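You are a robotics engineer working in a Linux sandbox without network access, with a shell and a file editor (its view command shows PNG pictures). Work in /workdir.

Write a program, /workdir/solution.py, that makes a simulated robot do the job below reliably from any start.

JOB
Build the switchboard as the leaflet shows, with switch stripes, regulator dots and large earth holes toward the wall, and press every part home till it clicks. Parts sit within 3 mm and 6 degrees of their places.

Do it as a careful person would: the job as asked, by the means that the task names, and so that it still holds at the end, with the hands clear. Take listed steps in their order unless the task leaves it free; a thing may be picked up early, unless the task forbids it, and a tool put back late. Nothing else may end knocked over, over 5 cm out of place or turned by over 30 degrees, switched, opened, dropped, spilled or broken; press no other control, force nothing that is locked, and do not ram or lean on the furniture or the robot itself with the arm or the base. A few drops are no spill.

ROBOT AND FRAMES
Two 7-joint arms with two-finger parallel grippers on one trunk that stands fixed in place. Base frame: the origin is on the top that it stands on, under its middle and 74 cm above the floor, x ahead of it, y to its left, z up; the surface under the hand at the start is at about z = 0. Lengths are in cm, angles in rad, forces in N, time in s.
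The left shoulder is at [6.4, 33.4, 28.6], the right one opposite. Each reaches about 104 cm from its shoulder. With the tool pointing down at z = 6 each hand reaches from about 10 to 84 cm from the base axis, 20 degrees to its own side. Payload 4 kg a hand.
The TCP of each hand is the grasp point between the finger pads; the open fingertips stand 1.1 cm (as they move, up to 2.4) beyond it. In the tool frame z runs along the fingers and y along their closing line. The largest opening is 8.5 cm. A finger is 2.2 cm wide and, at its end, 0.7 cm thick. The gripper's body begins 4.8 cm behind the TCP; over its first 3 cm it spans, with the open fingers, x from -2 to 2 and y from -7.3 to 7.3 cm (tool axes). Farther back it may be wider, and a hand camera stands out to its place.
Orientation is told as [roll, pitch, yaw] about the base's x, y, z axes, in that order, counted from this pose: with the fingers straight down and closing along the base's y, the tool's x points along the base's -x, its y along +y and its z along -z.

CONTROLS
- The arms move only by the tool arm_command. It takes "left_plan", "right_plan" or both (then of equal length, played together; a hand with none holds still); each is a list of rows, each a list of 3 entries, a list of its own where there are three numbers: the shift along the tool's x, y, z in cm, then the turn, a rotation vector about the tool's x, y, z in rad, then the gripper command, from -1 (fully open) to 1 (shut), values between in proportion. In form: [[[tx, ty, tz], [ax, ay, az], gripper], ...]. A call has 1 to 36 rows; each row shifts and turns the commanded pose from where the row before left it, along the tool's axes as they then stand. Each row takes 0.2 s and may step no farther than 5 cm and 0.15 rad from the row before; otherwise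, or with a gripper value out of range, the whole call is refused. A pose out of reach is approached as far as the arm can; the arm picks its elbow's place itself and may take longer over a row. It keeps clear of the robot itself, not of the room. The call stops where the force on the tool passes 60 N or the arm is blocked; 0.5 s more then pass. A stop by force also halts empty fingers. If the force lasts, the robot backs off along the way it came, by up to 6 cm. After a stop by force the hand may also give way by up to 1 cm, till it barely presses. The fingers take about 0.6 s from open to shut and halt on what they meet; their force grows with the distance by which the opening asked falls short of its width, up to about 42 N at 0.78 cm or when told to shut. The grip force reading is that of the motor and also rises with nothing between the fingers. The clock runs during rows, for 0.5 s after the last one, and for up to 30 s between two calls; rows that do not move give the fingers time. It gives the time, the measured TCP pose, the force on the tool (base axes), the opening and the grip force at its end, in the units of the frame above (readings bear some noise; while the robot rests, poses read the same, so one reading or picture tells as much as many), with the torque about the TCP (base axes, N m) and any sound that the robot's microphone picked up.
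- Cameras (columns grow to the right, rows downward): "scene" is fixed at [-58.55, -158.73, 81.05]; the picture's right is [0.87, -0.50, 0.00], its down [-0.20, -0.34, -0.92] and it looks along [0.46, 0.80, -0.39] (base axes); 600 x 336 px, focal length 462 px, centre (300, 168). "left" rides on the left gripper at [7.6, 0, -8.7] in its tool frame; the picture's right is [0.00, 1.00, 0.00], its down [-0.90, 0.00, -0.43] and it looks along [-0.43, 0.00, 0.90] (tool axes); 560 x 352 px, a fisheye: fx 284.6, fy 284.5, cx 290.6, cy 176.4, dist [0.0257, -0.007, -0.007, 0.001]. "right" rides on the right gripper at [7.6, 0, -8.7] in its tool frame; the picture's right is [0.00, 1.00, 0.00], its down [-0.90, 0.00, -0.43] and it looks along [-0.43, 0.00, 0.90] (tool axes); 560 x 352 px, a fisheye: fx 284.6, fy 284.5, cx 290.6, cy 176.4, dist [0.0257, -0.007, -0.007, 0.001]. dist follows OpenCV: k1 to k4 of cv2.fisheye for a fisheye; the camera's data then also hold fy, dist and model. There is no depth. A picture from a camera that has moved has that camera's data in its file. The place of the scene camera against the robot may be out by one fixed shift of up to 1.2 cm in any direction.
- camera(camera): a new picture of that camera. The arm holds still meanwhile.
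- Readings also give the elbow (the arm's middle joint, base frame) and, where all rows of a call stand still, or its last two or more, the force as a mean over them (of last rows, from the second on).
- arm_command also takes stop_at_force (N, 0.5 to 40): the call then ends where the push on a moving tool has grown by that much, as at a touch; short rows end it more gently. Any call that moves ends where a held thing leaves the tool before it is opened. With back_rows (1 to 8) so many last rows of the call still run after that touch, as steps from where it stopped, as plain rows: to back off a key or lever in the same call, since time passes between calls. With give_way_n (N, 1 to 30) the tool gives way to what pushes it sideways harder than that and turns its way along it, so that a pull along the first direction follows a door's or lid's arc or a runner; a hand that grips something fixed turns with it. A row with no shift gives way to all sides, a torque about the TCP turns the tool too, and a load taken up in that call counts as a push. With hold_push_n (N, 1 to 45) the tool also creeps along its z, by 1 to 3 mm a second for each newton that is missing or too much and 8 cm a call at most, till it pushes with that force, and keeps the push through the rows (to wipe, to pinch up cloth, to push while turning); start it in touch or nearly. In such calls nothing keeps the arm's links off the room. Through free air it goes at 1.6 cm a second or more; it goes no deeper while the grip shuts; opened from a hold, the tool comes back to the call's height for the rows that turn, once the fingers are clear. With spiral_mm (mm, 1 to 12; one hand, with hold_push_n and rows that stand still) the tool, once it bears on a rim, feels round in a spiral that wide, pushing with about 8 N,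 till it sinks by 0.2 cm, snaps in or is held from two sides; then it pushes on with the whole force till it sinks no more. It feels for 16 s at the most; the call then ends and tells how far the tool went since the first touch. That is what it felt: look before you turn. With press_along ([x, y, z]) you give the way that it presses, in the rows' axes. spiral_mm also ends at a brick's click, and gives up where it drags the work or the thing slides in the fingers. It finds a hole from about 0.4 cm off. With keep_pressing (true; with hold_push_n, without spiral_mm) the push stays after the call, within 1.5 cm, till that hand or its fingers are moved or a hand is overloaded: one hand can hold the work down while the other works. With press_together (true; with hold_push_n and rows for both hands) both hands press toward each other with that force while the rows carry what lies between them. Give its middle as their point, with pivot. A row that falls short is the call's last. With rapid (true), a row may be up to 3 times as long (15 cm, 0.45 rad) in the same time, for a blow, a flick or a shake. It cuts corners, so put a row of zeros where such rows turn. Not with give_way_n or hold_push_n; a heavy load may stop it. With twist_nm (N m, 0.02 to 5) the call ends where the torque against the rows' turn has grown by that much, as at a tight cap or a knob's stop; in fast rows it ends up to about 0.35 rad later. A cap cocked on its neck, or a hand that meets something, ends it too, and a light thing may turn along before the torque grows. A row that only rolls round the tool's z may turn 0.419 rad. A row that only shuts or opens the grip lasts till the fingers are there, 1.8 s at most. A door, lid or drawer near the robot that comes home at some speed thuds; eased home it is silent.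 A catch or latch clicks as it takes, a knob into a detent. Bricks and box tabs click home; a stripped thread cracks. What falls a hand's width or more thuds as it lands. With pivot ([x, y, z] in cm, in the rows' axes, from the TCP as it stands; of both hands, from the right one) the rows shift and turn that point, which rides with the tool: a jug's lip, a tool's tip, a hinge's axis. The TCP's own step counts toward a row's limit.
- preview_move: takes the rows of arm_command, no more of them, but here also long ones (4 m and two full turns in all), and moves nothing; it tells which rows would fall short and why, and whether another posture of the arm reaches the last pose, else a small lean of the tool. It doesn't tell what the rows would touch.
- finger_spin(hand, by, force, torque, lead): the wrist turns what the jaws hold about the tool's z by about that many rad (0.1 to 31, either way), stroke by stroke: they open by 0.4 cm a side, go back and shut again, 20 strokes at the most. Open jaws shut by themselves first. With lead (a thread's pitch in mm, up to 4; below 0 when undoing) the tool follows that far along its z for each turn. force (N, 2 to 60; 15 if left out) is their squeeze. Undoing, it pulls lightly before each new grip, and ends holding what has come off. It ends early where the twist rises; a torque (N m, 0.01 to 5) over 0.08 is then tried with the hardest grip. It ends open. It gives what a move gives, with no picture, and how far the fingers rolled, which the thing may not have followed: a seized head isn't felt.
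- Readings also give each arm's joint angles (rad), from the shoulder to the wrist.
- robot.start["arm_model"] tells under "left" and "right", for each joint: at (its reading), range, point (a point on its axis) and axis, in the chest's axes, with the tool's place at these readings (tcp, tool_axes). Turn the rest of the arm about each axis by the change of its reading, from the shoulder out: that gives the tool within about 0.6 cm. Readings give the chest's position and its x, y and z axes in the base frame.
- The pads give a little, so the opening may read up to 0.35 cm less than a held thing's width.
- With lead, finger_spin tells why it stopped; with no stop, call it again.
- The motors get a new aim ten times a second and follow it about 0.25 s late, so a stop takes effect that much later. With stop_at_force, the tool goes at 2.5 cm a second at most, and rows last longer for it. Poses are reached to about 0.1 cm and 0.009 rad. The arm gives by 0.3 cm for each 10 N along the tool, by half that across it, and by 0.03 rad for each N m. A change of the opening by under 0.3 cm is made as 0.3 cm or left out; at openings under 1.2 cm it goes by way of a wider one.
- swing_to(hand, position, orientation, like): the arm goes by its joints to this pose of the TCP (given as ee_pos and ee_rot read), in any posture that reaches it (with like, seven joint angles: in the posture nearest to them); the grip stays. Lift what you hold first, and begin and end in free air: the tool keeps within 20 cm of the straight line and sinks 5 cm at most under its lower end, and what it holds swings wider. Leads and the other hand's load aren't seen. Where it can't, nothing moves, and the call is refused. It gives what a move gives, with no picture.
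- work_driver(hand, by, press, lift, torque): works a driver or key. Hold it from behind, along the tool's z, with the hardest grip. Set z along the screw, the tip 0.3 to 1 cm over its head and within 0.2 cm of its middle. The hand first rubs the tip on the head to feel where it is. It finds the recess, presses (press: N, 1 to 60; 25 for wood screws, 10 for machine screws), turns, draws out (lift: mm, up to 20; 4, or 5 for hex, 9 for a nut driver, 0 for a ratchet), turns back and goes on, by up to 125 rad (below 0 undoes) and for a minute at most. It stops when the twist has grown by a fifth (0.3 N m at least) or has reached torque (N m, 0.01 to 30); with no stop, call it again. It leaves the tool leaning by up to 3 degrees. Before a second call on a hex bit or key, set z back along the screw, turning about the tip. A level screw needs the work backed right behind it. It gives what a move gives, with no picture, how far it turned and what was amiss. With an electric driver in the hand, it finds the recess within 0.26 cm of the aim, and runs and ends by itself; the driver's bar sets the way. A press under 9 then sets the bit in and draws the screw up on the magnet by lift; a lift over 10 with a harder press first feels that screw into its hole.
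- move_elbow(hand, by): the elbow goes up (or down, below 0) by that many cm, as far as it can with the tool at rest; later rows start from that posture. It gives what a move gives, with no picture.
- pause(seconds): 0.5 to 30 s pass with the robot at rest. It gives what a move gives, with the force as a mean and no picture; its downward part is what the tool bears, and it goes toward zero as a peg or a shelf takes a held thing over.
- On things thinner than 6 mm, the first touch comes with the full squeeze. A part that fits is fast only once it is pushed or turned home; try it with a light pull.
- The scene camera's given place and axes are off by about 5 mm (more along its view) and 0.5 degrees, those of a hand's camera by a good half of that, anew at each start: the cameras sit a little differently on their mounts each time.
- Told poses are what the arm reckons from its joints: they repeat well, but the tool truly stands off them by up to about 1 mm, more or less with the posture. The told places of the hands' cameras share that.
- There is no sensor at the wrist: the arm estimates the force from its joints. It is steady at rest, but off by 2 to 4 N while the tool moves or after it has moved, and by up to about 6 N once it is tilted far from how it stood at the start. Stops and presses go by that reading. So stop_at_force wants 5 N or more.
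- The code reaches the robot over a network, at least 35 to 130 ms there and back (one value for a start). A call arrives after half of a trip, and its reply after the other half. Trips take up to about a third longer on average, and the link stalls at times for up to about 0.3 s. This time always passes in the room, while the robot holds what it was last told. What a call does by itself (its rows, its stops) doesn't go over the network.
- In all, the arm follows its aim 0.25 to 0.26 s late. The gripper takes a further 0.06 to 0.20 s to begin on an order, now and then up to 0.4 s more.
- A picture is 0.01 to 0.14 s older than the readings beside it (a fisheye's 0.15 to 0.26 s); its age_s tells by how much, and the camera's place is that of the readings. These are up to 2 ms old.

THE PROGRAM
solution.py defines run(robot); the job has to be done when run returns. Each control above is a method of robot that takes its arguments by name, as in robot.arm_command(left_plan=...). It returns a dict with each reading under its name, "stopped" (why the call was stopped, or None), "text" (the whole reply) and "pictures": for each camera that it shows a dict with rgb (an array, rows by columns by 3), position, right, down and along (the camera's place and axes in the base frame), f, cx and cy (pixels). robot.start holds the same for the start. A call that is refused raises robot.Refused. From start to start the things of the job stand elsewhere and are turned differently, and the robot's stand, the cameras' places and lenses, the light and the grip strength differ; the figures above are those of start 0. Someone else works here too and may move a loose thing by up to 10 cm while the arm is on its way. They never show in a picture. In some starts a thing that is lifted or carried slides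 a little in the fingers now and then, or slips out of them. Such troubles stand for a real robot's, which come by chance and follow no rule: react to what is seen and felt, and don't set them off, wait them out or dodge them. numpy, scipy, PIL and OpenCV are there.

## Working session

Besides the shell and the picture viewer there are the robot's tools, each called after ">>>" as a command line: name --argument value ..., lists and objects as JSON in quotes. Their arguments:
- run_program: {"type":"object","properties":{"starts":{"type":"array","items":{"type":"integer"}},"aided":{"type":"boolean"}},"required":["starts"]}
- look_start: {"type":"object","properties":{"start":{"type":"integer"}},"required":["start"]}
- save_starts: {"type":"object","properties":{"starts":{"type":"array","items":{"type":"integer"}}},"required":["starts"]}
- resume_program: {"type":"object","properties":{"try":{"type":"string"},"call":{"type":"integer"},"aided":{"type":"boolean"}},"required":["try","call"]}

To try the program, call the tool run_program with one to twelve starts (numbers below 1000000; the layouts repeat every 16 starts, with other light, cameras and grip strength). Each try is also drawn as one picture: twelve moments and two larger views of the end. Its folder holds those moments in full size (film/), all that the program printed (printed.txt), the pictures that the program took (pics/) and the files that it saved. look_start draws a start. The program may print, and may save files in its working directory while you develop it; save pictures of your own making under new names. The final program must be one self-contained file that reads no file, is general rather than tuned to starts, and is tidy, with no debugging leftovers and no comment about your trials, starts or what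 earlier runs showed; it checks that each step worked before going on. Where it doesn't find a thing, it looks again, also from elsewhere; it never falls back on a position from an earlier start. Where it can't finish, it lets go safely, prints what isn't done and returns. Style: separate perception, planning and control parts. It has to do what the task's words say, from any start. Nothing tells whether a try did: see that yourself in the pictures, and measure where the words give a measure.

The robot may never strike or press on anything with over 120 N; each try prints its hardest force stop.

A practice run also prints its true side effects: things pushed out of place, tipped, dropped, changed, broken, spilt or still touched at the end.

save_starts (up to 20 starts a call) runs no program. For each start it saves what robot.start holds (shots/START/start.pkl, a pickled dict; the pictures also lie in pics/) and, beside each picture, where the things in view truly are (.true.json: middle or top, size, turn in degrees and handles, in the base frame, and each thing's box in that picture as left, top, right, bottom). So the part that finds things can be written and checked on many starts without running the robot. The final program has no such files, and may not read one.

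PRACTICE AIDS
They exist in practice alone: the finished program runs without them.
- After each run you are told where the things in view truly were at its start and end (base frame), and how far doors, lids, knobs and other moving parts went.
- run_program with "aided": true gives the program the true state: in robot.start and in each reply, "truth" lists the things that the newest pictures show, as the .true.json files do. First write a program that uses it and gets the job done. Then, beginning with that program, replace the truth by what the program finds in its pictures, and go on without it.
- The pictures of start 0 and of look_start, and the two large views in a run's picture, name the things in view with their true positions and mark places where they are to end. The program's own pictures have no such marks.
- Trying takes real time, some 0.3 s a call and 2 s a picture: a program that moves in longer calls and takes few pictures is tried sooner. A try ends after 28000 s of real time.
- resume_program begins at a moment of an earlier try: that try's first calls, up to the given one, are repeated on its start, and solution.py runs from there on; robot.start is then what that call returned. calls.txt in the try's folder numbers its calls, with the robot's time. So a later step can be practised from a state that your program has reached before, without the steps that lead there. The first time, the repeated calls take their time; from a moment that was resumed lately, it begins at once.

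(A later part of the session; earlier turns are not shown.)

```bash
cd /workdir; cat src/b_product.py src/c_picture.py
```

```text
# ======================================================================================
# The product
# ======================================================================================
# A part's frame has its origin under its foot, z out of its face and y toward the end
# that belongs at the wall. The board's frame lies on its top, with y toward the wall.

TABLE, DARK, WHITE, GREY, RED, ORANGE, SLATE, WOOD = range(8)


def oblong(width, length, z, y=0.0):
    corners = np.array([[-1, -1], [1, -1], [1, 1], [-1, 1]]) * [width / 2, length / 2] + [0, y]
    return np.column_stack([corners, np.broadcast_to(z, 4)])


def disc(diameter, z, x=0.0, y=0.0):
    angle = (np.arange(16) + 0.5) * np.pi / 8
    radius = diameter / 2
    return np.column_stack([x + radius * np.cos(angle), y + radius * np.sin(angle), np.full(16, z)])


class Shape:
    """A stack of convex solids, each given as (material, rings of corners, marks on top).

    Faces that look alike form one patch; patch 0 is the background. A smooth shape has no edges but its outline.
    """

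    def __init__(self, *solids, smooth=False):
        faces, self.materials, self.smooth = [], [TABLE], smooth
        self.least_fit = 0.25 if smooth else 0.38   # the share of its edges that a picture of it has to show

        def add_patch(polygons, material, span):
            faces.extend((polygon, len(self.materials), span) for polygon in polygons)
            self.materials.append(material)

        for material, rings, marks in solids:
            span = rings[0][:, 2].min(), rings[-1][:, 2].max()
            add_patch([rings[0][::-1]], material, span)
            for low, high in zip(rings, rings[1:]):
                sides = [np.array([low[i - 1], low[i], high[i], high[i - 1]]) for i in range(len(low))]
                for group in [sides] if len(sides) > 4 else [[side] for side in sides]:
                    add_patch(group, material, span)
            add_patch([rings[-1]], material, span)
            for mark_material, ring in marks:
                add_patch([ring], mark_material, span)
        polygons, self.patches, self.spans = zip(*faces)
        self.patches, self.spans, self.materials = map(np.array, (self.patches, self.spans, self.materials))
        self.corners = np.concatenate(polygons)
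        ends = np.cumsum([len(polygon) for polygon in polygons])
        self.faces = [np.arange(end - len(polygon), end) for polygon, end in zip(polygons, ends)]
        self.next_corner = np.concatenate([np.roll(face, -1) for face in self.faces])
        self.face_of_corner = np.repeat(np.arange(len(polygons)), [len(face) for face in self.faces])
        self.normals = np.array([unit(np.cross(p[1] - p[0], p[2] - p[1])) for p in polygons])
        self.middles = np.array([polygon.mean(0) for polygon in polygons])
        self.low, self.high = self.corners.min(0), self.corners.max(0)
        self.centre, self.radius = (self.low + self.high) / 2, float(np.linalg.norm(self.high - self.low) / 2)
        self.solids = [np.concatenate(rings) for _, rings, _ in solids]
        self.hulls = [ConvexHull(corners).equations for corners in self.solids]

    def box(self, at):
        return Box.between(at, self.low, self.high)

    def pieces(self, at):
        return [Box.between(at, corners.min(0), corners.max(0)) for corners in self.solids]

    def facing(self, eye):
        return ((eye - self.middles) * self.normals).sum(1) > 0

    def surface(self, count):
        """About this many points spread over the outside, with the face of each and the area it stands for."""
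        first, second = self.corners, self.corners[self.next_corner]
        triangles = np.stack([first, second, self.middles[self.face_of_corner]], 1)
        areas = np.cumsum(np.linalg.norm(np.cross(first - second, first - triangles[:, 2]), axis=1) / 2)
        chosen = np.searchsorted(areas, (np.arange(count) + 0.5) * areas[-1] / count)
        points = np.einsum("nk,nkd->nd", np.random.dirichlet(np.ones(3), count), triangles[chosen])
        faces = self.face_of_corner[chosen]
        beyond = points + 0.03 * self.normals[faces]
        outside = np.all([(beyond @ hull[:, :3].T + hull[:, 3]).max(1) > 0 for hull in self.hulls], 0)
        return points[outside], faces[outside], areas[-1] / count

    def resting(self, down):
        """The pose on a level surface after tipping onto the side in this direction."""
        planes = ConvexHull(self.corners).equations
        rate = planes[:, :3] @ down
        way = -(planes[:, :3] @ self.centre + planes[:, 3]) / np.where(rate > 1e-6, rate, np.nan)
        plane = planes[np.nanargmin(way)]
        rough = turn(np.cross(down, -Z) * np.pi / 2 if down[2] == 0 else Y * np.pi * (down[2] > 0))
        axes = turn(np.cross(rough @ plane[:3], -Z)) @ rough
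        return pose([*-(axes @ self.centre)[:2], -plane[3]], axes)


@dataclass(eq=False)
class Kind:
    """What is known about one sort of part."""
    name: str
    family: str
    shape: Shape
    symmetry: int           # turns about z that look alike; 0 for a round part
    grip_height: float      # where the pads hold it
    press_height: float     # where the fingertips press it
    press_opening: float = 0.0
    grip_offset: float = 0.0
    socket: float = 0.0     # the width of the hole in a cap's foot
    sink: float = 2.0       # its way down from the first touch to home
    least_entry: float = 0.55
    entry_force: float = 20.0

    def __post_init__(self):
        self.grip_point = np.array([self.grip_offset, 0, self.grip_height])
        self.block = Box.between(pose(), self.shape.low, np.minimum(self.shape.high, [np.inf, np.inf, FACE]))
        downs = [-Z, X, -X] + [Y, -Y] * (self.symmetry > 0) + [Z]
        if self.press_opening:   # upside down, it leans on its stud and an edge
            downs += [Z + 0.6 * side for side in [Y, -Y] + [X, -X] * (self.family == "wide")]
        self.rests = [self.shape.resting(down) for down in downs]

    def grip_width(self, axis):
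        return COVER_BAR if self.family == "cover" else float(self.shape.high[axis] - self.shape.low[axis])

    def lookalikes(self):
        """The turns of the part's frame that leave its outline as it is."""
        quarters = range(0, 4, {"narrow": 2, "wide": 1}.get(self.family, 4))
        return [flat_pose(0, 0, 0, quarter * np.pi / 2) for quarter in quarters]

    def alike(self):
        """The turns of the part's frame that leave the part as it is."""
        return [flat_pose(0, 0, 0, yaw) for yaw in np.linspace(0, 2 * np.pi, self.symmetry or 12, endpoint=False)]


FACE = 2.9
COVER_BAR = 2.8


def module(width, plate, marks=(), *extras):
    body = [oblong(width - 0.55, 3.75, 0), oblong(width - 0.25, 4.0, 0.3), oblong(width - 0.25, 4.0, 2.05)]
    return Shape((DARK, body, ()), (plate, [oblong(width, 4.5, 2.05), oblong(width - 0.1, 4.38, FACE)], marks), *extras)


def switch(name, rocker, stripe):
    def sloped(ring):
        return ring + np.outer(0.33 + 0.085 * ring[:, 1], Z)

    foot = oblong(1.8, 3.66, FACE)
    solid = rocker, [foot, sloped(foot)], [(stripe, sloped(oblong(1.0, 0.4, FACE, 1.25)))]
    return Kind(name, "narrow", module(2.2, WHITE, (), solid), 1, 2.47, FACE + 0.33)


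def stud(material, diameter, height, z=FACE):
    return material, [disc(diameter, z), disc(diameter, z + height)], ()


def cap(material, diameter, height):
    return Shape((material, [disc(diameter, 0), disc(diameter - 0.08, height)], ()), smooth=True)


def dots(*spots):
    return [(DARK, disc(diameter, FACE, x, y)) for x, y, diameter in spots]


WHITE_SWITCH = switch("white switch", WHITE, DARK)
RED_SWITCH = switch("red switch", RED, WHITE)
BLANK = Kind("blank", "narrow", module(2.2, GREY), 2, 2.47, FACE)
INDICATOR = Kind("indicator", "narrow", module(2.2, WHITE, (), stud(WHITE, 0.95, 0.7)), 2, 2.47, FACE, 1.8)
OUTLET = Kind("outlet", "wide", module(4.5, WHITE, dots(
    (0, 1.2, 0.84), (-0.85, -0.15, 0.54), (0.85, -0.15, 0.54), (-0.96, -1.2, 0.6), (0.96, -1.2, 0.6))), 1, 2.47, FACE)
REGULATOR = Kind("regulator", "wide", module(4.5, WHITE, dots(*[
    (1.8 * np.sin(angle), 1.8 * np.cos(angle), 0.37 + 0.08 * angle) for angle in np.linspace(-1.75, 1.75, 5)]),
    stud(DARK, 0.6, 1.0)), 1, 2.47, FACE, 1.8)
LENS = Kind("lens", "cap", cap(ORANGE, 1.72, 1.3), 0, 1.15, 1.4,
            socket=1.15, sink=0.7, least_entry=0.3, entry_force=6)
KNOB = Kind("regulator grip", "cap", cap(DARK, 2.68, 1.5), 0, 1.2, 1.6,
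            socket=0.72, sink=0.95, least_entry=0.4, entry_force=6)
SMALL_KINDS = [WHITE_SWITCH, RED_SWITCH, BLANK, INDICATOR, OUTLET, REGULATOR, LENS, KNOB]


def bars(material, height, *oblongs):
    """A shape of level bars, each given as width, length and the x and y of its middle."""
    return Shape(*[(material, [oblong(width, length, z, y) + X * x for z in (0, height)], ())
                   for width, length, x, y in oblongs])


FRAME = bars(WHITE, 0.7, (18.6, COVER_BAR, 0, 0), (18.6, 2.1, 0, 7.15), (18.6, 2.1, 0, -7.15),
             (2.1, 16.4, 10.35, 0), (2.1, 16.4, -10.35, 0))
COVER = Kind("cover", "cover", FRAME, 2, 1.1, 0.7, grip_offset=1.15, sink=1.35, least_entry=0.3, entry_force=6)

PITCH, ROW, BOARD_TOP, BATTEN = 2.3, 3.75, 5.2, 1.6


@dataclass(eq=False)
class Seat:
    """Where a part belongs: its column, its row (1 is at the wall) and its foot over the board's top."""
    kind: Kind
    column: float
    row: int
    foot: float = -2.0

    def pose(self, board):
        return board @ pose((self.column * PITCH, self.row * ROW, self.foot))


# The leaflet's steps, in its order.
SEATS = [
    Seat(WHITE_SWITCH, -3.5, 1), Seat(WHITE_SWITCH, -2.5, 1), Seat(WHITE_SWITCH, -1.5, 1), Seat(BLANK, -0.5, 1),
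    Seat(WHITE_SWITCH, 0.5, 1), Seat(WHITE_SWITCH, 1.5, 1), Seat(REGULATOR, 3, 1),
    Seat(OUTLET, -3, -1), Seat(RED_SWITCH, -1.5, -1), Seat(INDICATOR, -0.5, -1),
    Seat(BLANK, 0.5, -1), Seat(RED_SWITCH, 1.5, -1), Seat(OUTLET, 3, -1),
    Seat(LENS, -0.5, -1, 0.9), Seat(KNOB, 3, 1, 0.9),
    Seat(COVER, 0, 0, 0.0),
]


def board_shape():
    slots = [(DARK, oblong(seat.kind.shape.high[0] * 2 - 0.12, 4.09, 0, seat.row * ROW) + X * seat.column * PITCH)
             for seat in SEATS if seat.foot < 0]
    housing = [oblong(22.2, 15.8, -0.01), oblong(22.2, 15.8, 0)]
    return Shape((WHITE, housing, [(SLATE, oblong(21.78, 15.4, 0)), *slots]))


BOARD = board_shape()
STAND = Shape((WOOD, [oblong(28.4, 20.8, z) for z in (-BOARD_TOP, 1.3 - BOARD_TOP)], ()),
              (WHITE, [oblong(22.2, 15.8, z) for z in (1.3 - BOARD_TOP, 0)], ()))
COVER_REST = bars(WOOD, BATTEN, (1.5, 14.3, 7.5, 0), (1.5, 14.3, -7.5, 0), (13.5, 1.4, 0, 0))
LEAFLET_WIDTH, LEAFLET_HEIGHT, LEAFLET_LEAN = 42.3, 31.0, 1.075


# ======================================================================================
# Perception: pictures
# ======================================================================================

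@dataclass
class Picture:
    """A picture with its projection. The camera's frame is right, down, along."""
    rgb: np.ndarray
    usable: np.ndarray
    frame: np.ndarray
    focal: np.ndarray
    centre: np.ndarray
    fisheye: np.ndarray = None
    robot: tuple = ()     # balls that stand for the robot's body
    screens: tuple = ()   # boxes that may hide some of what is sought

    @staticmethod
    def from_reply(data, mount=np.eye(4)):
        rgb = np.asarray(data["rgb"], np.float32)
        axes = Rotation.from_matrix(np.array([data["right"], data["down"], data["along"]], float).T)
        picture = Picture(rgb, np.ones(rgb.shape[:2], np.uint8), pose(data["position"], axes.as_matrix()) @ mount,
                          np.array([data["f"], data.get("fy", data["f"])], float), np.array([data["cx"], data["cy"]]))
        if data.get("model") == "fisheye":
            picture.fisheye = np.r_[np.array(data["dist"], float)[::-1], 1]
            picture.usable[:] = 0
            cv2.circle(picture.usable, tuple(picture.centre.astype(int).tolist()), 312, 1, -1)
        return picture

    @property
    def eye(self):
        return self.frame[:3, 3]

    def project(self, points, frame=None):
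        frame = self.frame if frame is None else frame
        local = (points - frame[:3, 3]) @ frame[:3, :3]
        if self.fisheye is None:
            return self.centre + self.focal * local[..., :2] / np.maximum(local[..., 2:], 1e-3)
        radius = np.maximum(np.hypot(local[..., 0], local[..., 1]), 1e-9)
        angle = np.minimum(np.arctan2(radius, local[..., 2]), 1.45)
        bent = angle * np.polyval(self.fisheye, angle * angle)
        return self.centre + self.focal * local[..., :2] * (bent / radius)[..., None]

    def rays(self, pixels):
        flat = (np.asarray(pixels, float) - self.centre) / self.focal
        if self.fisheye is None:
            return np.concatenate([flat, np.ones_like(flat[..., :1])], -1) @ self.frame[:3, :3].T
        angle = bent = np.maximum(np.linalg.norm(flat, axis=-1, keepdims=True), 1e-9)
        for _ in range(4):
            angle = bent / np.polyval(self.fisheye, angle * angle)
        return np.concatenate([flat * np.sin(angle) / bent, np.cos(angle)], -1) @ self.frame[:3, :3].T

    def on_plane(self, pixels, height):
        rays = self.rays(pixels)
        return self.eye + rays * (height - self.eye[2]) / np.minimum(rays[..., 2:], -1e-3)

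    def shows(self, pixels):
        return sample(self.usable, pixels, cv2.INTER_NEAREST) > 0

    def screened(self, points):
        return np.any([np.zeros(len(points), bool)] + [box.hides(points, self.eye) for box in self.screens], 0)

    def close_up(self, point, radius, scale=None):
        """The neighbourhood of a point as a plain camera aimed at it would see it; scale is in px per cm."""
        distance = np.linalg.norm(point - self.eye)
        native = self.focal[0] / distance
        scale = scale or float(np.clip(native, 9, min(24, 280 / radius)))
        along = (point - self.eye) / distance
        right = unit(np.cross(self.frame[:3, 1], along))
        half = int(radius * scale)
        view = Picture(None, None, pose(self.eye, np.column_stack([right, np.cross(along, right), along])),
                       np.full(2, scale * distance), np.full(2, float(half)), screens=self.screens)
        steps = np.arange(2 * half + 1)
        pixels = self.project(self.eye + view.rays(np.dstack(np.meshgrid(steps, steps))))
        smooth = cv2.GaussianBlur(self.rgb, (0, 0), 0.4 * native / scale) if native > 1.4 * scale else self.rgb
        view.rgb = np.maximum(sample(smooth, pixels, cv2.INTER_CUBIC, cv2.BORDER_REPLICATE), 0)
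        view.usable = sample(self.usable, pixels, cv2.INTER_NEAREST)
        return view

    def paint_box(self, image, box, value, margin=0.0):
        corners = box.corners(margin)
        first, second = np.triu_indices(8, 1)
        share = np.linspace(0, 1, 9)[:, None, None]
        points = (corners[first] * share + corners[second] * (1 - share)).reshape(-1, 3)
        points = points[(points - self.eye) @ self.frame[:3, 2] > 0.5]
        if len(points) > 2:
            hull = cv2.convexHull(np.clip(self.project(points), -3000, 3000).round().astype(np.int32))
            cv2.fillConvexPoly(image, hull, value)

    def paint_ball(self, image, ball, value):
        offset = ball[:3] - self.eye
        distance = np.linalg.norm(offset)
        if distance > ball[3] and offset @ self.frame[:3, 2] > -0.1 * distance:
            side = unit(np.cross(offset, [0.31, 0.57, 0.76]))
            rim = disc(2 * ball[3], 0)[:, :2] @ [side, np.cross(side, offset / distance)]
            cv2.fillConvexPoly(image, cv2.convexHull(self.project(ball[:3] + rim).round().astype(np.int32)), value)

    def hide(self, boxes, margin=0.0):
        for box in boxes:
            self.paint_box(self.usable, box, 0, margin)

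    def labels(self, shape, at):
        """For each pixel the patch of the shape that it shows, with the shape at this pose."""
        image = np.zeros(self.usable.shape, np.uint8)
        corners = np.clip(self.project(place(at, shape.corners)), -2000, 2000)
        corners = (corners * 16).round().astype(np.int32)
        eye = place(inverse(at), self.eye)
        depth = np.maximum(shape.spans[:, 0] - eye[2], eye[2] - shape.spans[:, 1])
        order = np.lexsort((shape.normals[:, 2].round(2), -depth))
        for face in order[shape.facing(eye)[order]]:
            cv2.fillConvexPoly(image, corners[shape.faces[face]], int(shape.patches[face]), cv2.LINE_8, 4)
        return image


def sample(image, pixels, method=cv2.INTER_LINEAR, border=cv2.BORDER_CONSTANT):
    flat = np.clip(pixels, -1e4, 1e4).astype(np.float32).reshape(-1, 2)
    values = cv2.remap(image, np.resize(flat, (len(flat) // 1000 + 1, 1000, 2)), None, method, borderMode=border)
    return values.reshape((-1,) + image.shape[2:])[:len(flat)].reshape(pixels.shape[:-1] + image.shape[2:])


def colour_features(rgb):
    """Log brightness, and the red and blue shares against green."""
    logs = np.log(rgb + 6.0)
    return np.stack([logs.mean(-1), logs[..., 0] - logs[..., 1], logs[..., 2] - logs[..., 1]], -1)


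def ramp(value, zero, one):
    return np.clip((value - zero) / (one - zero), 0, 1)


def greenness(features):
    """How much greener than grey a colour is; low for wood, floor and all parts."""
    red, blue = features[..., 1], features[..., 2]
    return np.minimum(-(red + blue) / 2, 0.06 - 1.2 * red)


def peak(response, steps):
    """The place and height of each row's maximum, between the samples."""
    rows = np.arange(len(response))
    best = np.clip(response.argmax(1), 1, len(steps) - 2)
    before, top, after = response[rows, best - 1], response[rows, best], response[rows, best + 1]
    between = np.clip(0.5 * (before - after) / np.minimum(before - 2 * top + after, -1e-6), -1, 1)
    return steps[best] + between * (steps[1] - steps[0]), np.where(top >= np.maximum(before, after), top, 0)


def edge_pixels(picture, points, along, frame=None):
    """Pixels of points on edges, with each edge's normal in the picture."""
    pixels = picture.project(points, frame)
    tangents = unit(picture.project(points + 0.01 * along, frame) - pixels)
    return pixels, np.column_stack([-tangents[:, 1], tangents[:, 0]])


def profiles(image, pixels, normals, steps):
    """The picture's values across edges, averaged along them a little."""
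    across = pixels[:, None] + steps[:, None] * normals[:, None]
    along = np.column_stack([normals[:, 1], -normals[:, 0]])[:, None]
    return sum(sample(image, across + side * along, cv2.INTER_CUBIC) for side in (-1, 0, 1)) / 3
```

```bash
cd /workdir; cat src/d_fit.py src/e_sight.py src/ee_stray.py
```

```text
# ======================================================================================
# Perception: fitting the parts' shapes
# ======================================================================================

def patch_colours(view, shape, labels):
    count = len(shape.materials)
    inner = cv2.erode(labels, np.ones((3, 3))) == cv2.dilate(labels, np.ones((3, 3)))
    weights = (view.usable * np.where(inner, 1.0, 0.02)).ravel()
    sums = [np.bincount(labels.ravel(), weights * view.rgb[..., channel].ravel(), count) for channel in range(3)]
    return np.column_stack(sums) / (np.bincount(labels.ravel(), weights, count)[:, None] + 1e-6)


def match_edges(view, shape, at, reach):
    """Seeks the shape's visible edges in the view, up to reach pixels from where they should be.

    Gives points of the shape, their edges' normals, where they were found, and how clearly.
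    """
    labels = view.labels(shape, at)
    colours = patch_colours(view, shape, labels)
    first = np.flatnonzero(shape.facing(place(inverse(at), view.eye))[shape.face_of_corner])
    lines = shape.corners[shape.next_corner[first]] - shape.corners[first]
    counts = np.ceil(np.linalg.norm(lines, axis=1) / 0.3).astype(int)
    edge = np.repeat(np.arange(len(first)), counts)
    share = (np.arange(len(edge)) - (np.cumsum(counts) - counts)[edge] + 0.5) / counts[edge]
    points = shape.corners[first[edge]] + lines[edge] * share[:, None]
    pixels, normals = edge_pixels(view, place(at, points), unit(lines[edge]) @ at[:3, :3].T)
    inside, outside = (sample(labels, pixels + side * normals, cv2.INTER_NEAREST) for side in (-1.3, 1.3))
    own = inside == shape.patches[shape.face_of_corner[first[edge]]]
    keep = (outside < inside) & (outside == 0 if shape.smooth else own)
    keep &= view.shows(pixels + 2 * normals) & view.shows(pixels - 2 * normals) & ~view.screened(place(at, points))
    points, pixels, normals, inside, outside = (a[keep] for a in (points, pixels, normals, inside, outside))
    if not len(points):
        return points, normals, pixels, np.zeros(0)
    steps = np.arange(-reach - 1.5, reach + 1.6, 0.5)
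    values = profiles(view.rgb, pixels, normals, steps)
    contrast = np.where(outside[:, None] == 0, values[:, -2:].mean(1), colours[outside]) - colours[inside]
    response = ((values[:, 4:] - values[:, :-4]) * unit(contrast)[:, None]).sum(-1)
    offsets, strength = peak(response * (1 - 0.4 * (steps[2:-2] / (reach + 0.5)) ** 2), steps[2:-2])
    clarity = ramp(np.minimum(strength, np.linalg.norm(contrast, axis=1)), 6, 40)
    return points, normals, pixels + offsets[:, None] * normals, clarity


def adjust(views, shape, poses, count, reaches):
    """Finds count unknowns, each expected within about 1, so that the shape's edges meet those in the views.

    poses(unknowns) gives the shape's pose for each view.
    """
    unknowns = np.zeros(count)
    for reach in reaches:
        matches = [match_edges(view, shape, at, reach) for view, at in zip(views, poses(unknowns))]
        clarity = np.concatenate([match[3] for match in matches])

        def misses(trial):
            return np.concatenate([((view.project(place(at, points)) - found) * normals).sum(1)
                                   for view, at, (points, normals, found, _) in zip(views, poses(trial), matches)])

        miss = misses(unknowns)
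        slopes = np.column_stack([(misses(unknowns + step) - miss) / 0.01 for step in 0.01 * np.eye(count)])
        step = np.zeros(count)
        for softness in reach * np.array([1, 0.6, 0.4, 0.3]):
            weighted = slopes.T * clarity / (1 + ((miss + slopes @ step) / softness) ** 2)
            step = -np.linalg.solve(weighted @ slopes + np.eye(count), weighted @ miss + unknowns)
        unknowns = unknowns + step
    return unknowns


def nudge(amounts):
    return pose(amounts[:3], turn(amounts[3:]))


def refine(views, shape, start, axes, freedom, reaches=(3, 2, 1.5, 1.5)):
    """The pose at which the shape fits; freedom is how far it may be off along and about these axes."""
    pivot = pose(place(start, shape.centre), axes)
    spread = np.diag(freedom)[np.flatnonzero(freedom)]

    def poses(unknowns):
        return [pivot @ nudge(unknowns @ spread) @ inverse(pivot) @ start] * len(views)

    return poses(adjust(views, shape, poses, len(spread), reaches))[0]


def agreement(view, shape, at):
    """The share of the shape's visible edges that the view shows in their place."""
    points, normals, found, clarity = match_edges(view, shape, at, 3)
    miss = ((view.project(place(at, points)) - found) * normals).sum(1)
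    return float((ramp(clarity, 0, 0.3) * ramp(np.abs(miss), 1.6, 0.6)).sum() / (len(points) + 3))


def calibrate(pictures, board):
    """The board's pose and the error of the camera's mount, from several pictures of the empty board."""
    views = [picture.close_up(board[:3, 3], 16) for picture in pictures]
    spread = np.diag([1, 1, 0, 0, 0, 0.05])[[0, 1, 5]]

    def solution(unknowns):
        return board @ nudge(unknowns[:3] @ spread), nudge(unknowns[3:] * np.repeat([0.12, 0.001], 3))

    def poses(unknowns):
        at, mount = solution(unknowns)
        return [picture.frame @ inverse(mount) @ inverse(picture.frame) @ at for picture in pictures]

    best = adjust(views, BOARD, poses, 9, (8, 6, 4, 3, 2, 1.5, 1.5))
    return *solution(best), np.median([agreement(view, BOARD, at) for view, at in zip(views, poses(best))])


def measure_hold(picture, tool, kind, hold):
    """The part's pose in the tool's frame as the picture shows it between the fingers, and how well it fits.

    A part may have sunk in the fingers; less often it has shifted along them or tipped.
    """
    shape, meant = kind.shape, tool @ hold
    if kind is not COVER:
        picture = replace(picture, usable=np.ones_like(picture.usable))
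    centre, radius = place(meant, shape.centre), min(shape.radius + 1.8, 11)
    view, coarse = picture.close_up(centre, radius), picture.close_up(centre, radius, 9)
    axes = flat_pose(0, 0, 0, np.arctan2(-tool[0, 1], tool[1, 1]))[:3, :3]
    pivot = pose(place(tool, Z * 1.9), axes)
    freedom = [0.012, 0.03, 0.1, 0.004, 0.012 * (not shape.smooth), 0.005]
    changes = [(0, sunk, 0) for sunk in (0, 0.3, 0.6)]
    if not shape.smooth:
        changes += [(shift, 0, 0) for shift in (-1.2, -0.8, -0.4, 0.4, 0.8, 1.2)]
        changes += [(0, sunk, pitch) for sunk in (0, 0.4) for pitch in (-0.3, -0.12, 0.12, 0.3)]
    fits = []
    for shift, sunk, pitch in changes:
        at = pivot @ pose((shift, 0, -sunk), turn(pitch * Y)) @ inverse(pivot) @ meant
        at = refine([view], shape, refine([coarse], shape, at, axes, freedom, (3, 2)), axes, freedom)
        fit = agreement(view, shape, at)
        surprise = 0.15 * ramp(apart(place(at, shape.centre), centre), 0, 0.35) + 0.6 * pose_gap(at, meant)[1]
        surprise += 0.05 * sunk
        fits.append((fit - surprise, inverse(tool) @ at, fit))
    return max(fits, key=lambda fit: fit[0])[1:]


def shows_seated(picture, kind, home):
    """Whether the picture shows a part of this kind at this pose."""
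    view = picture.close_up(place(home, kind.shape.centre), kind.shape.radius + 2)
    at = refine([view], kind.shape, home, home[:3, :3], [0.2, 0.2, 0.3, 0.02, 0.02, 0.03], (4, 3, 2, 1.5))
    distance, angle = pose_gap(at, home)
    return distance < 0.7 and angle < 0.12 and agreement(view, kind.shape, at) > kind.shape.least_fit


# ======================================================================================
# Perception: telling the parts apart
# ======================================================================================

# Colour features less those of the table nearby: means, then spreads.
# Two rows for each material: its upright faces, then those that face up.
# The last row is for things of a stronger green than the table's.
LOOKS = np.array([
    [-0.50, 0.00, -0.02, 0.45, 0.055, 0.075], [0.00, 0.00, 0.00, 0.18, 0.035, 0.035],
    [-0.90, 0.11, 0.05, 0.35, 0.060, 0.110], [-0.20, 0.18, 0.19, 0.22, 0.040, 0.045],
    [0.25, 0.12, 0.10, 0.36, 0.050, 0.070], [0.88, 0.17, 0.16, 0.24, 0.040, 0.040],
    [0.00, 0.12, 0.10, 0.36, 0.050, 0.070], [0.60, 0.17, 0.17, 0.24, 0.040, 0.040],
    [-0.55, 0.95, -0.05, 0.40, 0.400, 0.150], [0.00, 0.95, 0.05, 0.35, 0.400, 0.150],
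    [-0.50, 0.70, -0.65, 0.35, 0.170, 0.300], [0.20, 0.65, -0.60, 0.28, 0.200, 0.300],
    [-0.05, 0.17, 0.20, 0.20, 0.040, 0.045], [0.10, 0.17, 0.20, 0.18, 0.035, 0.040],
    [-0.30, 0.30, -0.15, 0.30, 0.120, 0.120], [0.08, 0.36, -0.13, 0.20, 0.090, 0.070],
    [-0.50, -0.55, -0.45, 0.40, 0.170, 0.220],
], np.float32)
LEVEL = [0.5, 0.5, 0.08, 0, 0, 0.15]


def table_colours(picture):
    """For each pixel the colour features of the bare table around it."""
    features = colour_features(cv2.GaussianBlur(picture.rgb, (0, 0), 0.7))
    weight = ramp(greenness(features), 0.06, 0.13) * picture.usable
    sums = np.dstack([features * weight[..., None], weight]).astype(np.float32)
    sums = cv2.resize(sums, None, fx=0.25, fy=0.25, interpolation=cv2.INTER_AREA)
    sums = cv2.GaussianBlur(sums, (0, 0), 5) + 0.01 * cv2.GaussianBlur(sums, (0, 0), 25) + 1e-12
    return cv2.resize(sums[..., :3] / sums[..., 3:], picture.rgb.shape[1::-1])


def gains(picture, table, backdrop=np.arange(len(LOOKS)) < 2):
    """For each pixel and each row of LOOKS, how much better it explains the pixel than the backdrop's rows do."""
    off = ((colour_features(picture.rgb) - table)[..., None, :] - LOOKS[:, :3]) / LOOKS[:, 3:]
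    cost = 3.5 * np.log1p((off * off).sum(-1) / 4) + np.log(LOOKS[:, 3:]).sum(1)
    gain = np.clip(np.where(backdrop, cost, np.inf).min(-1, keepdims=True) - cost, -8, 8) * picture.usable[..., None]
    gain[..., :2] = 0
    return gain.astype(np.float32)


def looks_of(view, shape, at):
    """For each pixel the row of LOOKS that it would show; 0 beside the shape."""
    rows = 2 * shape.materials
    rows[shape.patches] += shape.normals @ at[2, :3] > 0.6
    return rows[view.labels(shape, at)]


@dataclass
class Sighting:
    poses: dict       # the best pose of each kind that it might be
    doubts: dict      # how much worse than the best each kind fits
    distance: float   # from which it was seen


class Neighbourhood:
    """The part of a picture around one thing, for trying shapes on it."""

    def __init__(self, picture, table, point, radius, scale=None):
        self.view = picture.close_up(point, radius, scale)
        self.gain = gains(self.view, sample(table, picture.project(point)[None], border=cv2.BORDER_REPLICATE)[0])
        self.scale = self.view.focal[0] / np.linalg.norm(point - picture.eye)

    def score(self, shape, at):
        rows = looks_of(self.view, shape, at)
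        return np.take_along_axis(self.gain, rows[..., None], -1).sum() / self.scale ** 2

    def best_shift(self, shape, at, reach):
        """The score and the pose after the best level shift of up to reach cm."""
        rows = looks_of(self.view, shape, at)
        down, right = np.nonzero(rows)
        steps = np.arange(-int(reach * self.scale), int(reach * self.scale) + 1, 2)
        shifts = grid(steps, steps).astype(int)
        height, width, count = self.gain.shape
        index = ((down * width + right) * count + rows[down, right])[:, None] + shifts @ [count, width * count]
        scores = self.gain.take(index, mode="clip").sum(0)
        centre = place(at, shape.centre)
        found = self.view.on_plane(self.view.project(centre) + shifts[scores.argmax()], centre[2])
        return scores.max() / self.scale ** 2, shifted(at, found - centre)

    def confirms(self, shape, at):
        """Whether the shape is in view at this pose, with its colours and edges, and is no piece of a larger thing."""
        inside = self.view.labels(shape, at) > 0
        if not inside.any() or self.view.usable[inside].mean() < 0.8:
            return False
        foreign = inside | (cv2.GaussianBlur(self.gain.max(-1), (0, 0), 0.12 * self.scale) > 2.2)
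        blobs = ndimage.label(ndimage.maximum_filter(foreign, int(0.45 * self.scale)))[0] * foreign
        beyond = (blobs == blobs[inside][0]) & (ndimage.distance_transform_edt(~inside) > 0.45 * self.scale)
        mean_gain = self.score(shape, at) * self.scale ** 2 / inside.sum()
        sharp = agreement(self.view, shape, at) > shape.least_fit
        return sharp and mean_gain > 0.7 and beyond.sum() < 1.5 * self.scale ** 2


def settled(kind, rough):
    """The resting pose of this kind that is nearest to a rough pose, or None."""
    rest = max(kind.rests, key=lambda candidate: candidate[2, :3] @ rough[2, :3])
    if rest[2, :3] @ rough[2, :3] < 0.94:
        return None
    at = flat_pose(0, 0, 0, yaw_of(rough @ inverse(rest))) @ rest
    return shifted(at, (place(rough, Z * 1.5) - place(at, Z * 1.5)) * [1, 1, 0])


def rough_poses(picture, table, point):
    """The best few guesses at what lies at this point, as (kind, pose). One kind stands for all of its size."""
    near = Neighbourhood(picture, table, point, 6.0, 5)
    manners = [(kind, rest) for kind in (WHITE_SWITCH, OUTLET) for rest in kind.rests]
    manners += [(kind, rest) for kind in (LENS, KNOB) for rest in kind.rests[:3]]
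    manners += [(kind, rest) for kind in (INDICATOR, REGULATOR) for rest in kind.rests[6:]]
    guesses = []
    for kind, rest in manners:
        level = abs(rest[2, 2]) > 0.97
        if level or min(rest[2, :2]) < -0.25:
            period = {"narrow": np.pi, "wide": np.pi / 2, "cap": 0.1}[kind.family] if level else 2 * np.pi
            tries = [near.best_shift(kind.shape, flat_pose(*point[:2], 0, yaw) @ rest, 2.0)
                     for yaw in np.arange(0, period - 0.01, np.pi / 12)]
            guesses.append((*max(tries, key=lambda attempt: attempt[0]), kind))
    guesses.sort(key=lambda guess: -guess[0])
    return [(kind, at) for score, at, kind in guesses[:3] if score > 0.75 * guesses[0][0]]


def identify(picture, table, guesses):
    """Tries each kind and each way round on rough (kind, pose) guesses; gives the best as a sighting, or None."""
    point = place(guesses[0][1], guesses[0][0].shape.centre)
    wide, near = Neighbourhood(picture, table, point, 4.6, 8), Neighbourhood(picture, table, point, 4.6)
    fits = []
    for guessed, rough in guesses:
        rough = refine([wide.view], guessed.shape, rough, np.eye(3), LEVEL, (4, 3, 2))
        for kind in [other for other in SMALL_KINDS if other.family == guessed.family]:
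            if kind.family == "cap" and kind is not guessed:
                continue
            for at in [settled(kind, rough @ change) for change in kind.lookalikes()]:
                if at is not None:
                    at = refine([near.view], kind.shape, at, np.eye(3), LEVEL, (3, 2, 1.5))
                    fits.append((near.score(kind.shape, at) + feature_support(near.view, kind.shape, at), kind, at))
    best, kind, at = max(fits, key=lambda fit: fit[0], default=(0, None, None))
    if kind is None or not near.confirms(kind.shape, at):
        return None
    fits = sorted((fit for fit in fits if fit[1].family == kind.family), key=lambda fit: fit[0])
    doubts = {kind: best - score for score, kind, _ in fits}
    poses = {kind: socket_at_foot([near.view], kind, at) for _, kind, at in fits}
    return Sighting(poses, doubts, float(np.linalg.norm(picture.eye - point)))


def feature_support(view, shape, at):
    """How well the view bears out the edges of what stands on a module's face, or is drawn on it."""
    points, normals, found, clarity = match_edges(view, shape, at, 2)
    miss = ((view.project(place(at, points)) - found) * normals).sum(1)
    feature = (points[:, 2] > FACE - 0.01) & (np.abs(points[:, :2]) < shape.high[:2] - 0.1).all(1)
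    return 0.6 * float((ramp(clarity, 0, 0.3) * ramp(np.abs(miss), 1.4, 0.4) - 0.4)[feature].sum())


def socket_at_foot(views, kind, at):
    """The pose turned end over end if the views show that a cap's socket is at its other end."""
    radius, _, height = kind.shape.high
    evidence = 0.0
    for view in views if kind.socket else []:
        facing = unit(view.eye - place(at, kind.shape.centre)) @ at[:3, 2]
        widths = 0.55 * kind.socket, radius + kind.socket / 2
        rings = place(at, [disc(width, height * (facing > 0)) for width in widths])
        if view.shows(view.project(rings)).all() and not view.screened(rings[0]).any():
            hole, rim = np.median(colour_features(sample(view.rgb, view.project(rings)))[..., 0], 1)
            evidence += np.sign(facing) * ramp(abs(facing), 0.3, 0.7) * (rim - hole - 0.45)
    return at @ pose(height * Z, turn(np.pi * X)) if evidence > 0.05 else at


# ======================================================================================
# Perception: parts that lie on other things, in any pose
# ======================================================================================

LEAST_MERIT = 0.15


def gains_over(view, things):
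    """The gains against these (shape, pose) things, of which later ones stand in front, and the table."""
    materials = np.zeros(view.usable.shape, np.uint8)
    for shape, at in things:
        labels = view.labels(shape, at)
        materials[labels > 0] = shape.materials[labels[labels > 0]]
    present = materials[..., None] == np.arange(len(LOOKS)) // 2
    present[..., 2 * WOOD:2 * WOOD + 2] |= present[..., :1]
    gain = gains(view, table_colours(view), ndimage.maximum_filter(present, (3, 3, 1)))
    slate = (materials == SLATE) & (view.usable > 0)
    if slate.sum() > 2500:   # where it is shaded, the board's top looks like a dark part
        gain[slate, 2 * DARK:2 * DARK + 2] -= np.clip(np.percentile(gain[slate, 2 * DARK + 1], 80), 0, 2.5)
    return gain


class Evidence:
    """What several views say about each small cube of a region: the gains of the pixels in which it shows."""

    def __init__(self, views, view_gains, solid, centre, reach, step):
        self.step, self.low = step, np.array([centre[0] - reach, centre[1] - reach, step / 2])
        axes = [np.arange(start, end, step) for start, end in zip(self.low, [*(centre[:2] + reach), 11.5])]
        self.points, self.size = grid(*axes), np.array([len(axis) for axis in axes])
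        self.solid = solid(self.points)
        self.sights = unit(np.array([view.eye for view in views]) - centre)
        self.gains = [sample(gain, view.project(self.points), cv2.INTER_NEAREST) * ~view.screened(self.points)[:, None]
                      for view, gain in zip(views, view_gains)]

    def peaks(self, shape, count):
        """The places where most speaks for a thing of this size and these materials."""
        rows = np.isin(np.arange(len(LOOKS)) // 2, shape.materials[1:])
        votes = sum(np.clip(gain[:, rows].max(1), 0 if shape.smooth else -2, 4) for gain in self.gains)
        blur = np.array([1, 1, 0]) * shape.high[1] / 3 / self.step + 0.5
        votes = ndimage.gaussian_filter(votes.reshape(self.size), blur).ravel()
        for _ in range(count):
            point = self.points[votes.argmax()]
            votes[np.linalg.norm((self.points - point)[:, :2], axis=1) < 1.5 * shape.high[1]] = -np.inf
            yield point

    def scores(self, shape, surface, centres, turns):
        """For each pose the gain over the shape's outline, in square cm, as a mean of the views."""
        points, faces, area = surface
        points = (points - shape.centre) @ np.swapaxes(turns, 1, 2) + centres[:, None]
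        normals = shape.normals[faces] @ np.swapaxes(turns, 1, 2)
        cubes = np.clip(((points - self.low) / self.step).round().astype(int), 0, self.size - 1)
        cubes = cubes @ [self.size[1] * self.size[2], self.size[2], 1]
        index = cubes * len(LOOKS) + 2 * shape.materials[shape.patches[faces]] + (normals[..., 2] > 0.6)
        total = sum(gain.take(index) * np.maximum(normals @ sight, 0) for gain, sight in zip(self.gains, self.sights))
        buried = ramp(points[..., 2], 0, -0.5) + self.solid[cubes] * (shape is not FRAME)
        return (total / len(self.gains) - 10 * buried).sum(1) * area

    def likely_poses(self, kind, point):
        """A random search around the point that narrows down; gives the best poses that it ends with."""
        shape, surface = kind.shape, kind.shape.surface(500)
        size, count = shape.radius, 3000
        centres = point + np.random.normal(0, [0.25 * size, 0.25 * size, 0.7], (count, 3))
        turns = turn(np.random.uniform(-np.pi, np.pi, (count, 1)) * Z)
        tilts = turn(np.random.normal(0, 0.15, (count, 3))) if kind is COVER else Rotation.random(count).as_matrix()
        turns = tilts @ turns
        scores = self.scores(shape, surface, centres, turns)
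        for spread, count in zip(np.geomspace(0.25, 0.015, 50) * size, np.geomspace(400, 12, 50).astype(int)):
            best, tries = np.argsort(-scores)[:count], 1 + 250 // count
            centres, turns, scores = centres[best], turns[best], scores[best]
            steps = np.random.normal(0, spread, (tries * count, 6)) * np.random.rand(tries * count, 6) ** 0.5
            new_centres = np.tile(centres, (tries, 1)) + steps[:, :3]
            new_turns = turn(steps[:, 3:] * 2 / size) @ np.tile(turns, (tries, 1, 1))
            new_scores = self.scores(shape, surface, new_centres, new_turns)
            choice = np.r_[scores, new_scores].reshape(-1, count).argmax(0) * count + np.arange(count)
            centres, turns, scores = (np.concatenate(pair)[choice] for pair in
                                      ((centres, new_centres), (turns, new_turns), (scores, new_scores)))
        return [pose(centre, axes) @ pose(-shape.centre) for centre, axes in zip(centres, turns)]


def locate_stray(pictures, things, solid, kind, centre):
    """The pose of a part of this kind that lies anyhow on or among the known things, and its merit; else None.

    solid(points) tells where the part cannot be.
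    """
    shape, surface, fits = kind.shape, kind.shape.surface(4000), []
    views = [picture.close_up(centre, 24, 8) for picture in pictures]
    view_gains = [gains_over(view, things) for view in views]
    freedom = np.repeat([0.15, 0.2 / shape.radius], 3)

    def fitted(start):
        at = refine(close, shape, start, np.eye(3), freedom, (4, 3, 2, 1.5))
        gain = evidence.scores(shape, surface, place(at, shape.centre)[None], at[None, :3, :3])[0]
        fit = np.sort([agreement(view, shape, at) for view in close])[len(close) // 3:].mean()
        return at, fit, 4 * gain / (len(surface[0]) * surface[2])

    def merit(fit):
        return fit[1] ** 2 * fit[2]

    for point in Evidence(views, view_gains, solid, centre, 20, 0.5).peaks(shape, 6 if shape.smooth else 3):
        evidence = Evidence(views, view_gains, solid, point, 1.5 * shape.radius + 1, 0.12 + 0.025 * shape.radius)
        close = [picture.close_up(point, shape.radius + 3) for picture in pictures]
        best = max(map(fitted, evidence.likely_poses(kind, point) + evidence.likely_poses(kind, point)), key=merit)
        for change in itertools.islice(itertools.cycle(kind.lookalikes()), 60 if best[2] > 0.3 else 0):
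            jolt = pose(shape.centre) @ nudge(np.random.normal(0, 3 * freedom) * np.random.rand()) @ pose(-shape.centre)
            best = max(best, fitted(best[0] @ change @ jolt), key=merit)
        fits.append((socket_at_foot(close, kind, best[0]), *best[1:]))
        if merit(best) > 0.6:
            break
    at, fit, _ = best = max(fits, key=merit)
    return (at, merit(best)) if merit(best) > LEAST_MERIT and fit > shape.least_fit else None
```

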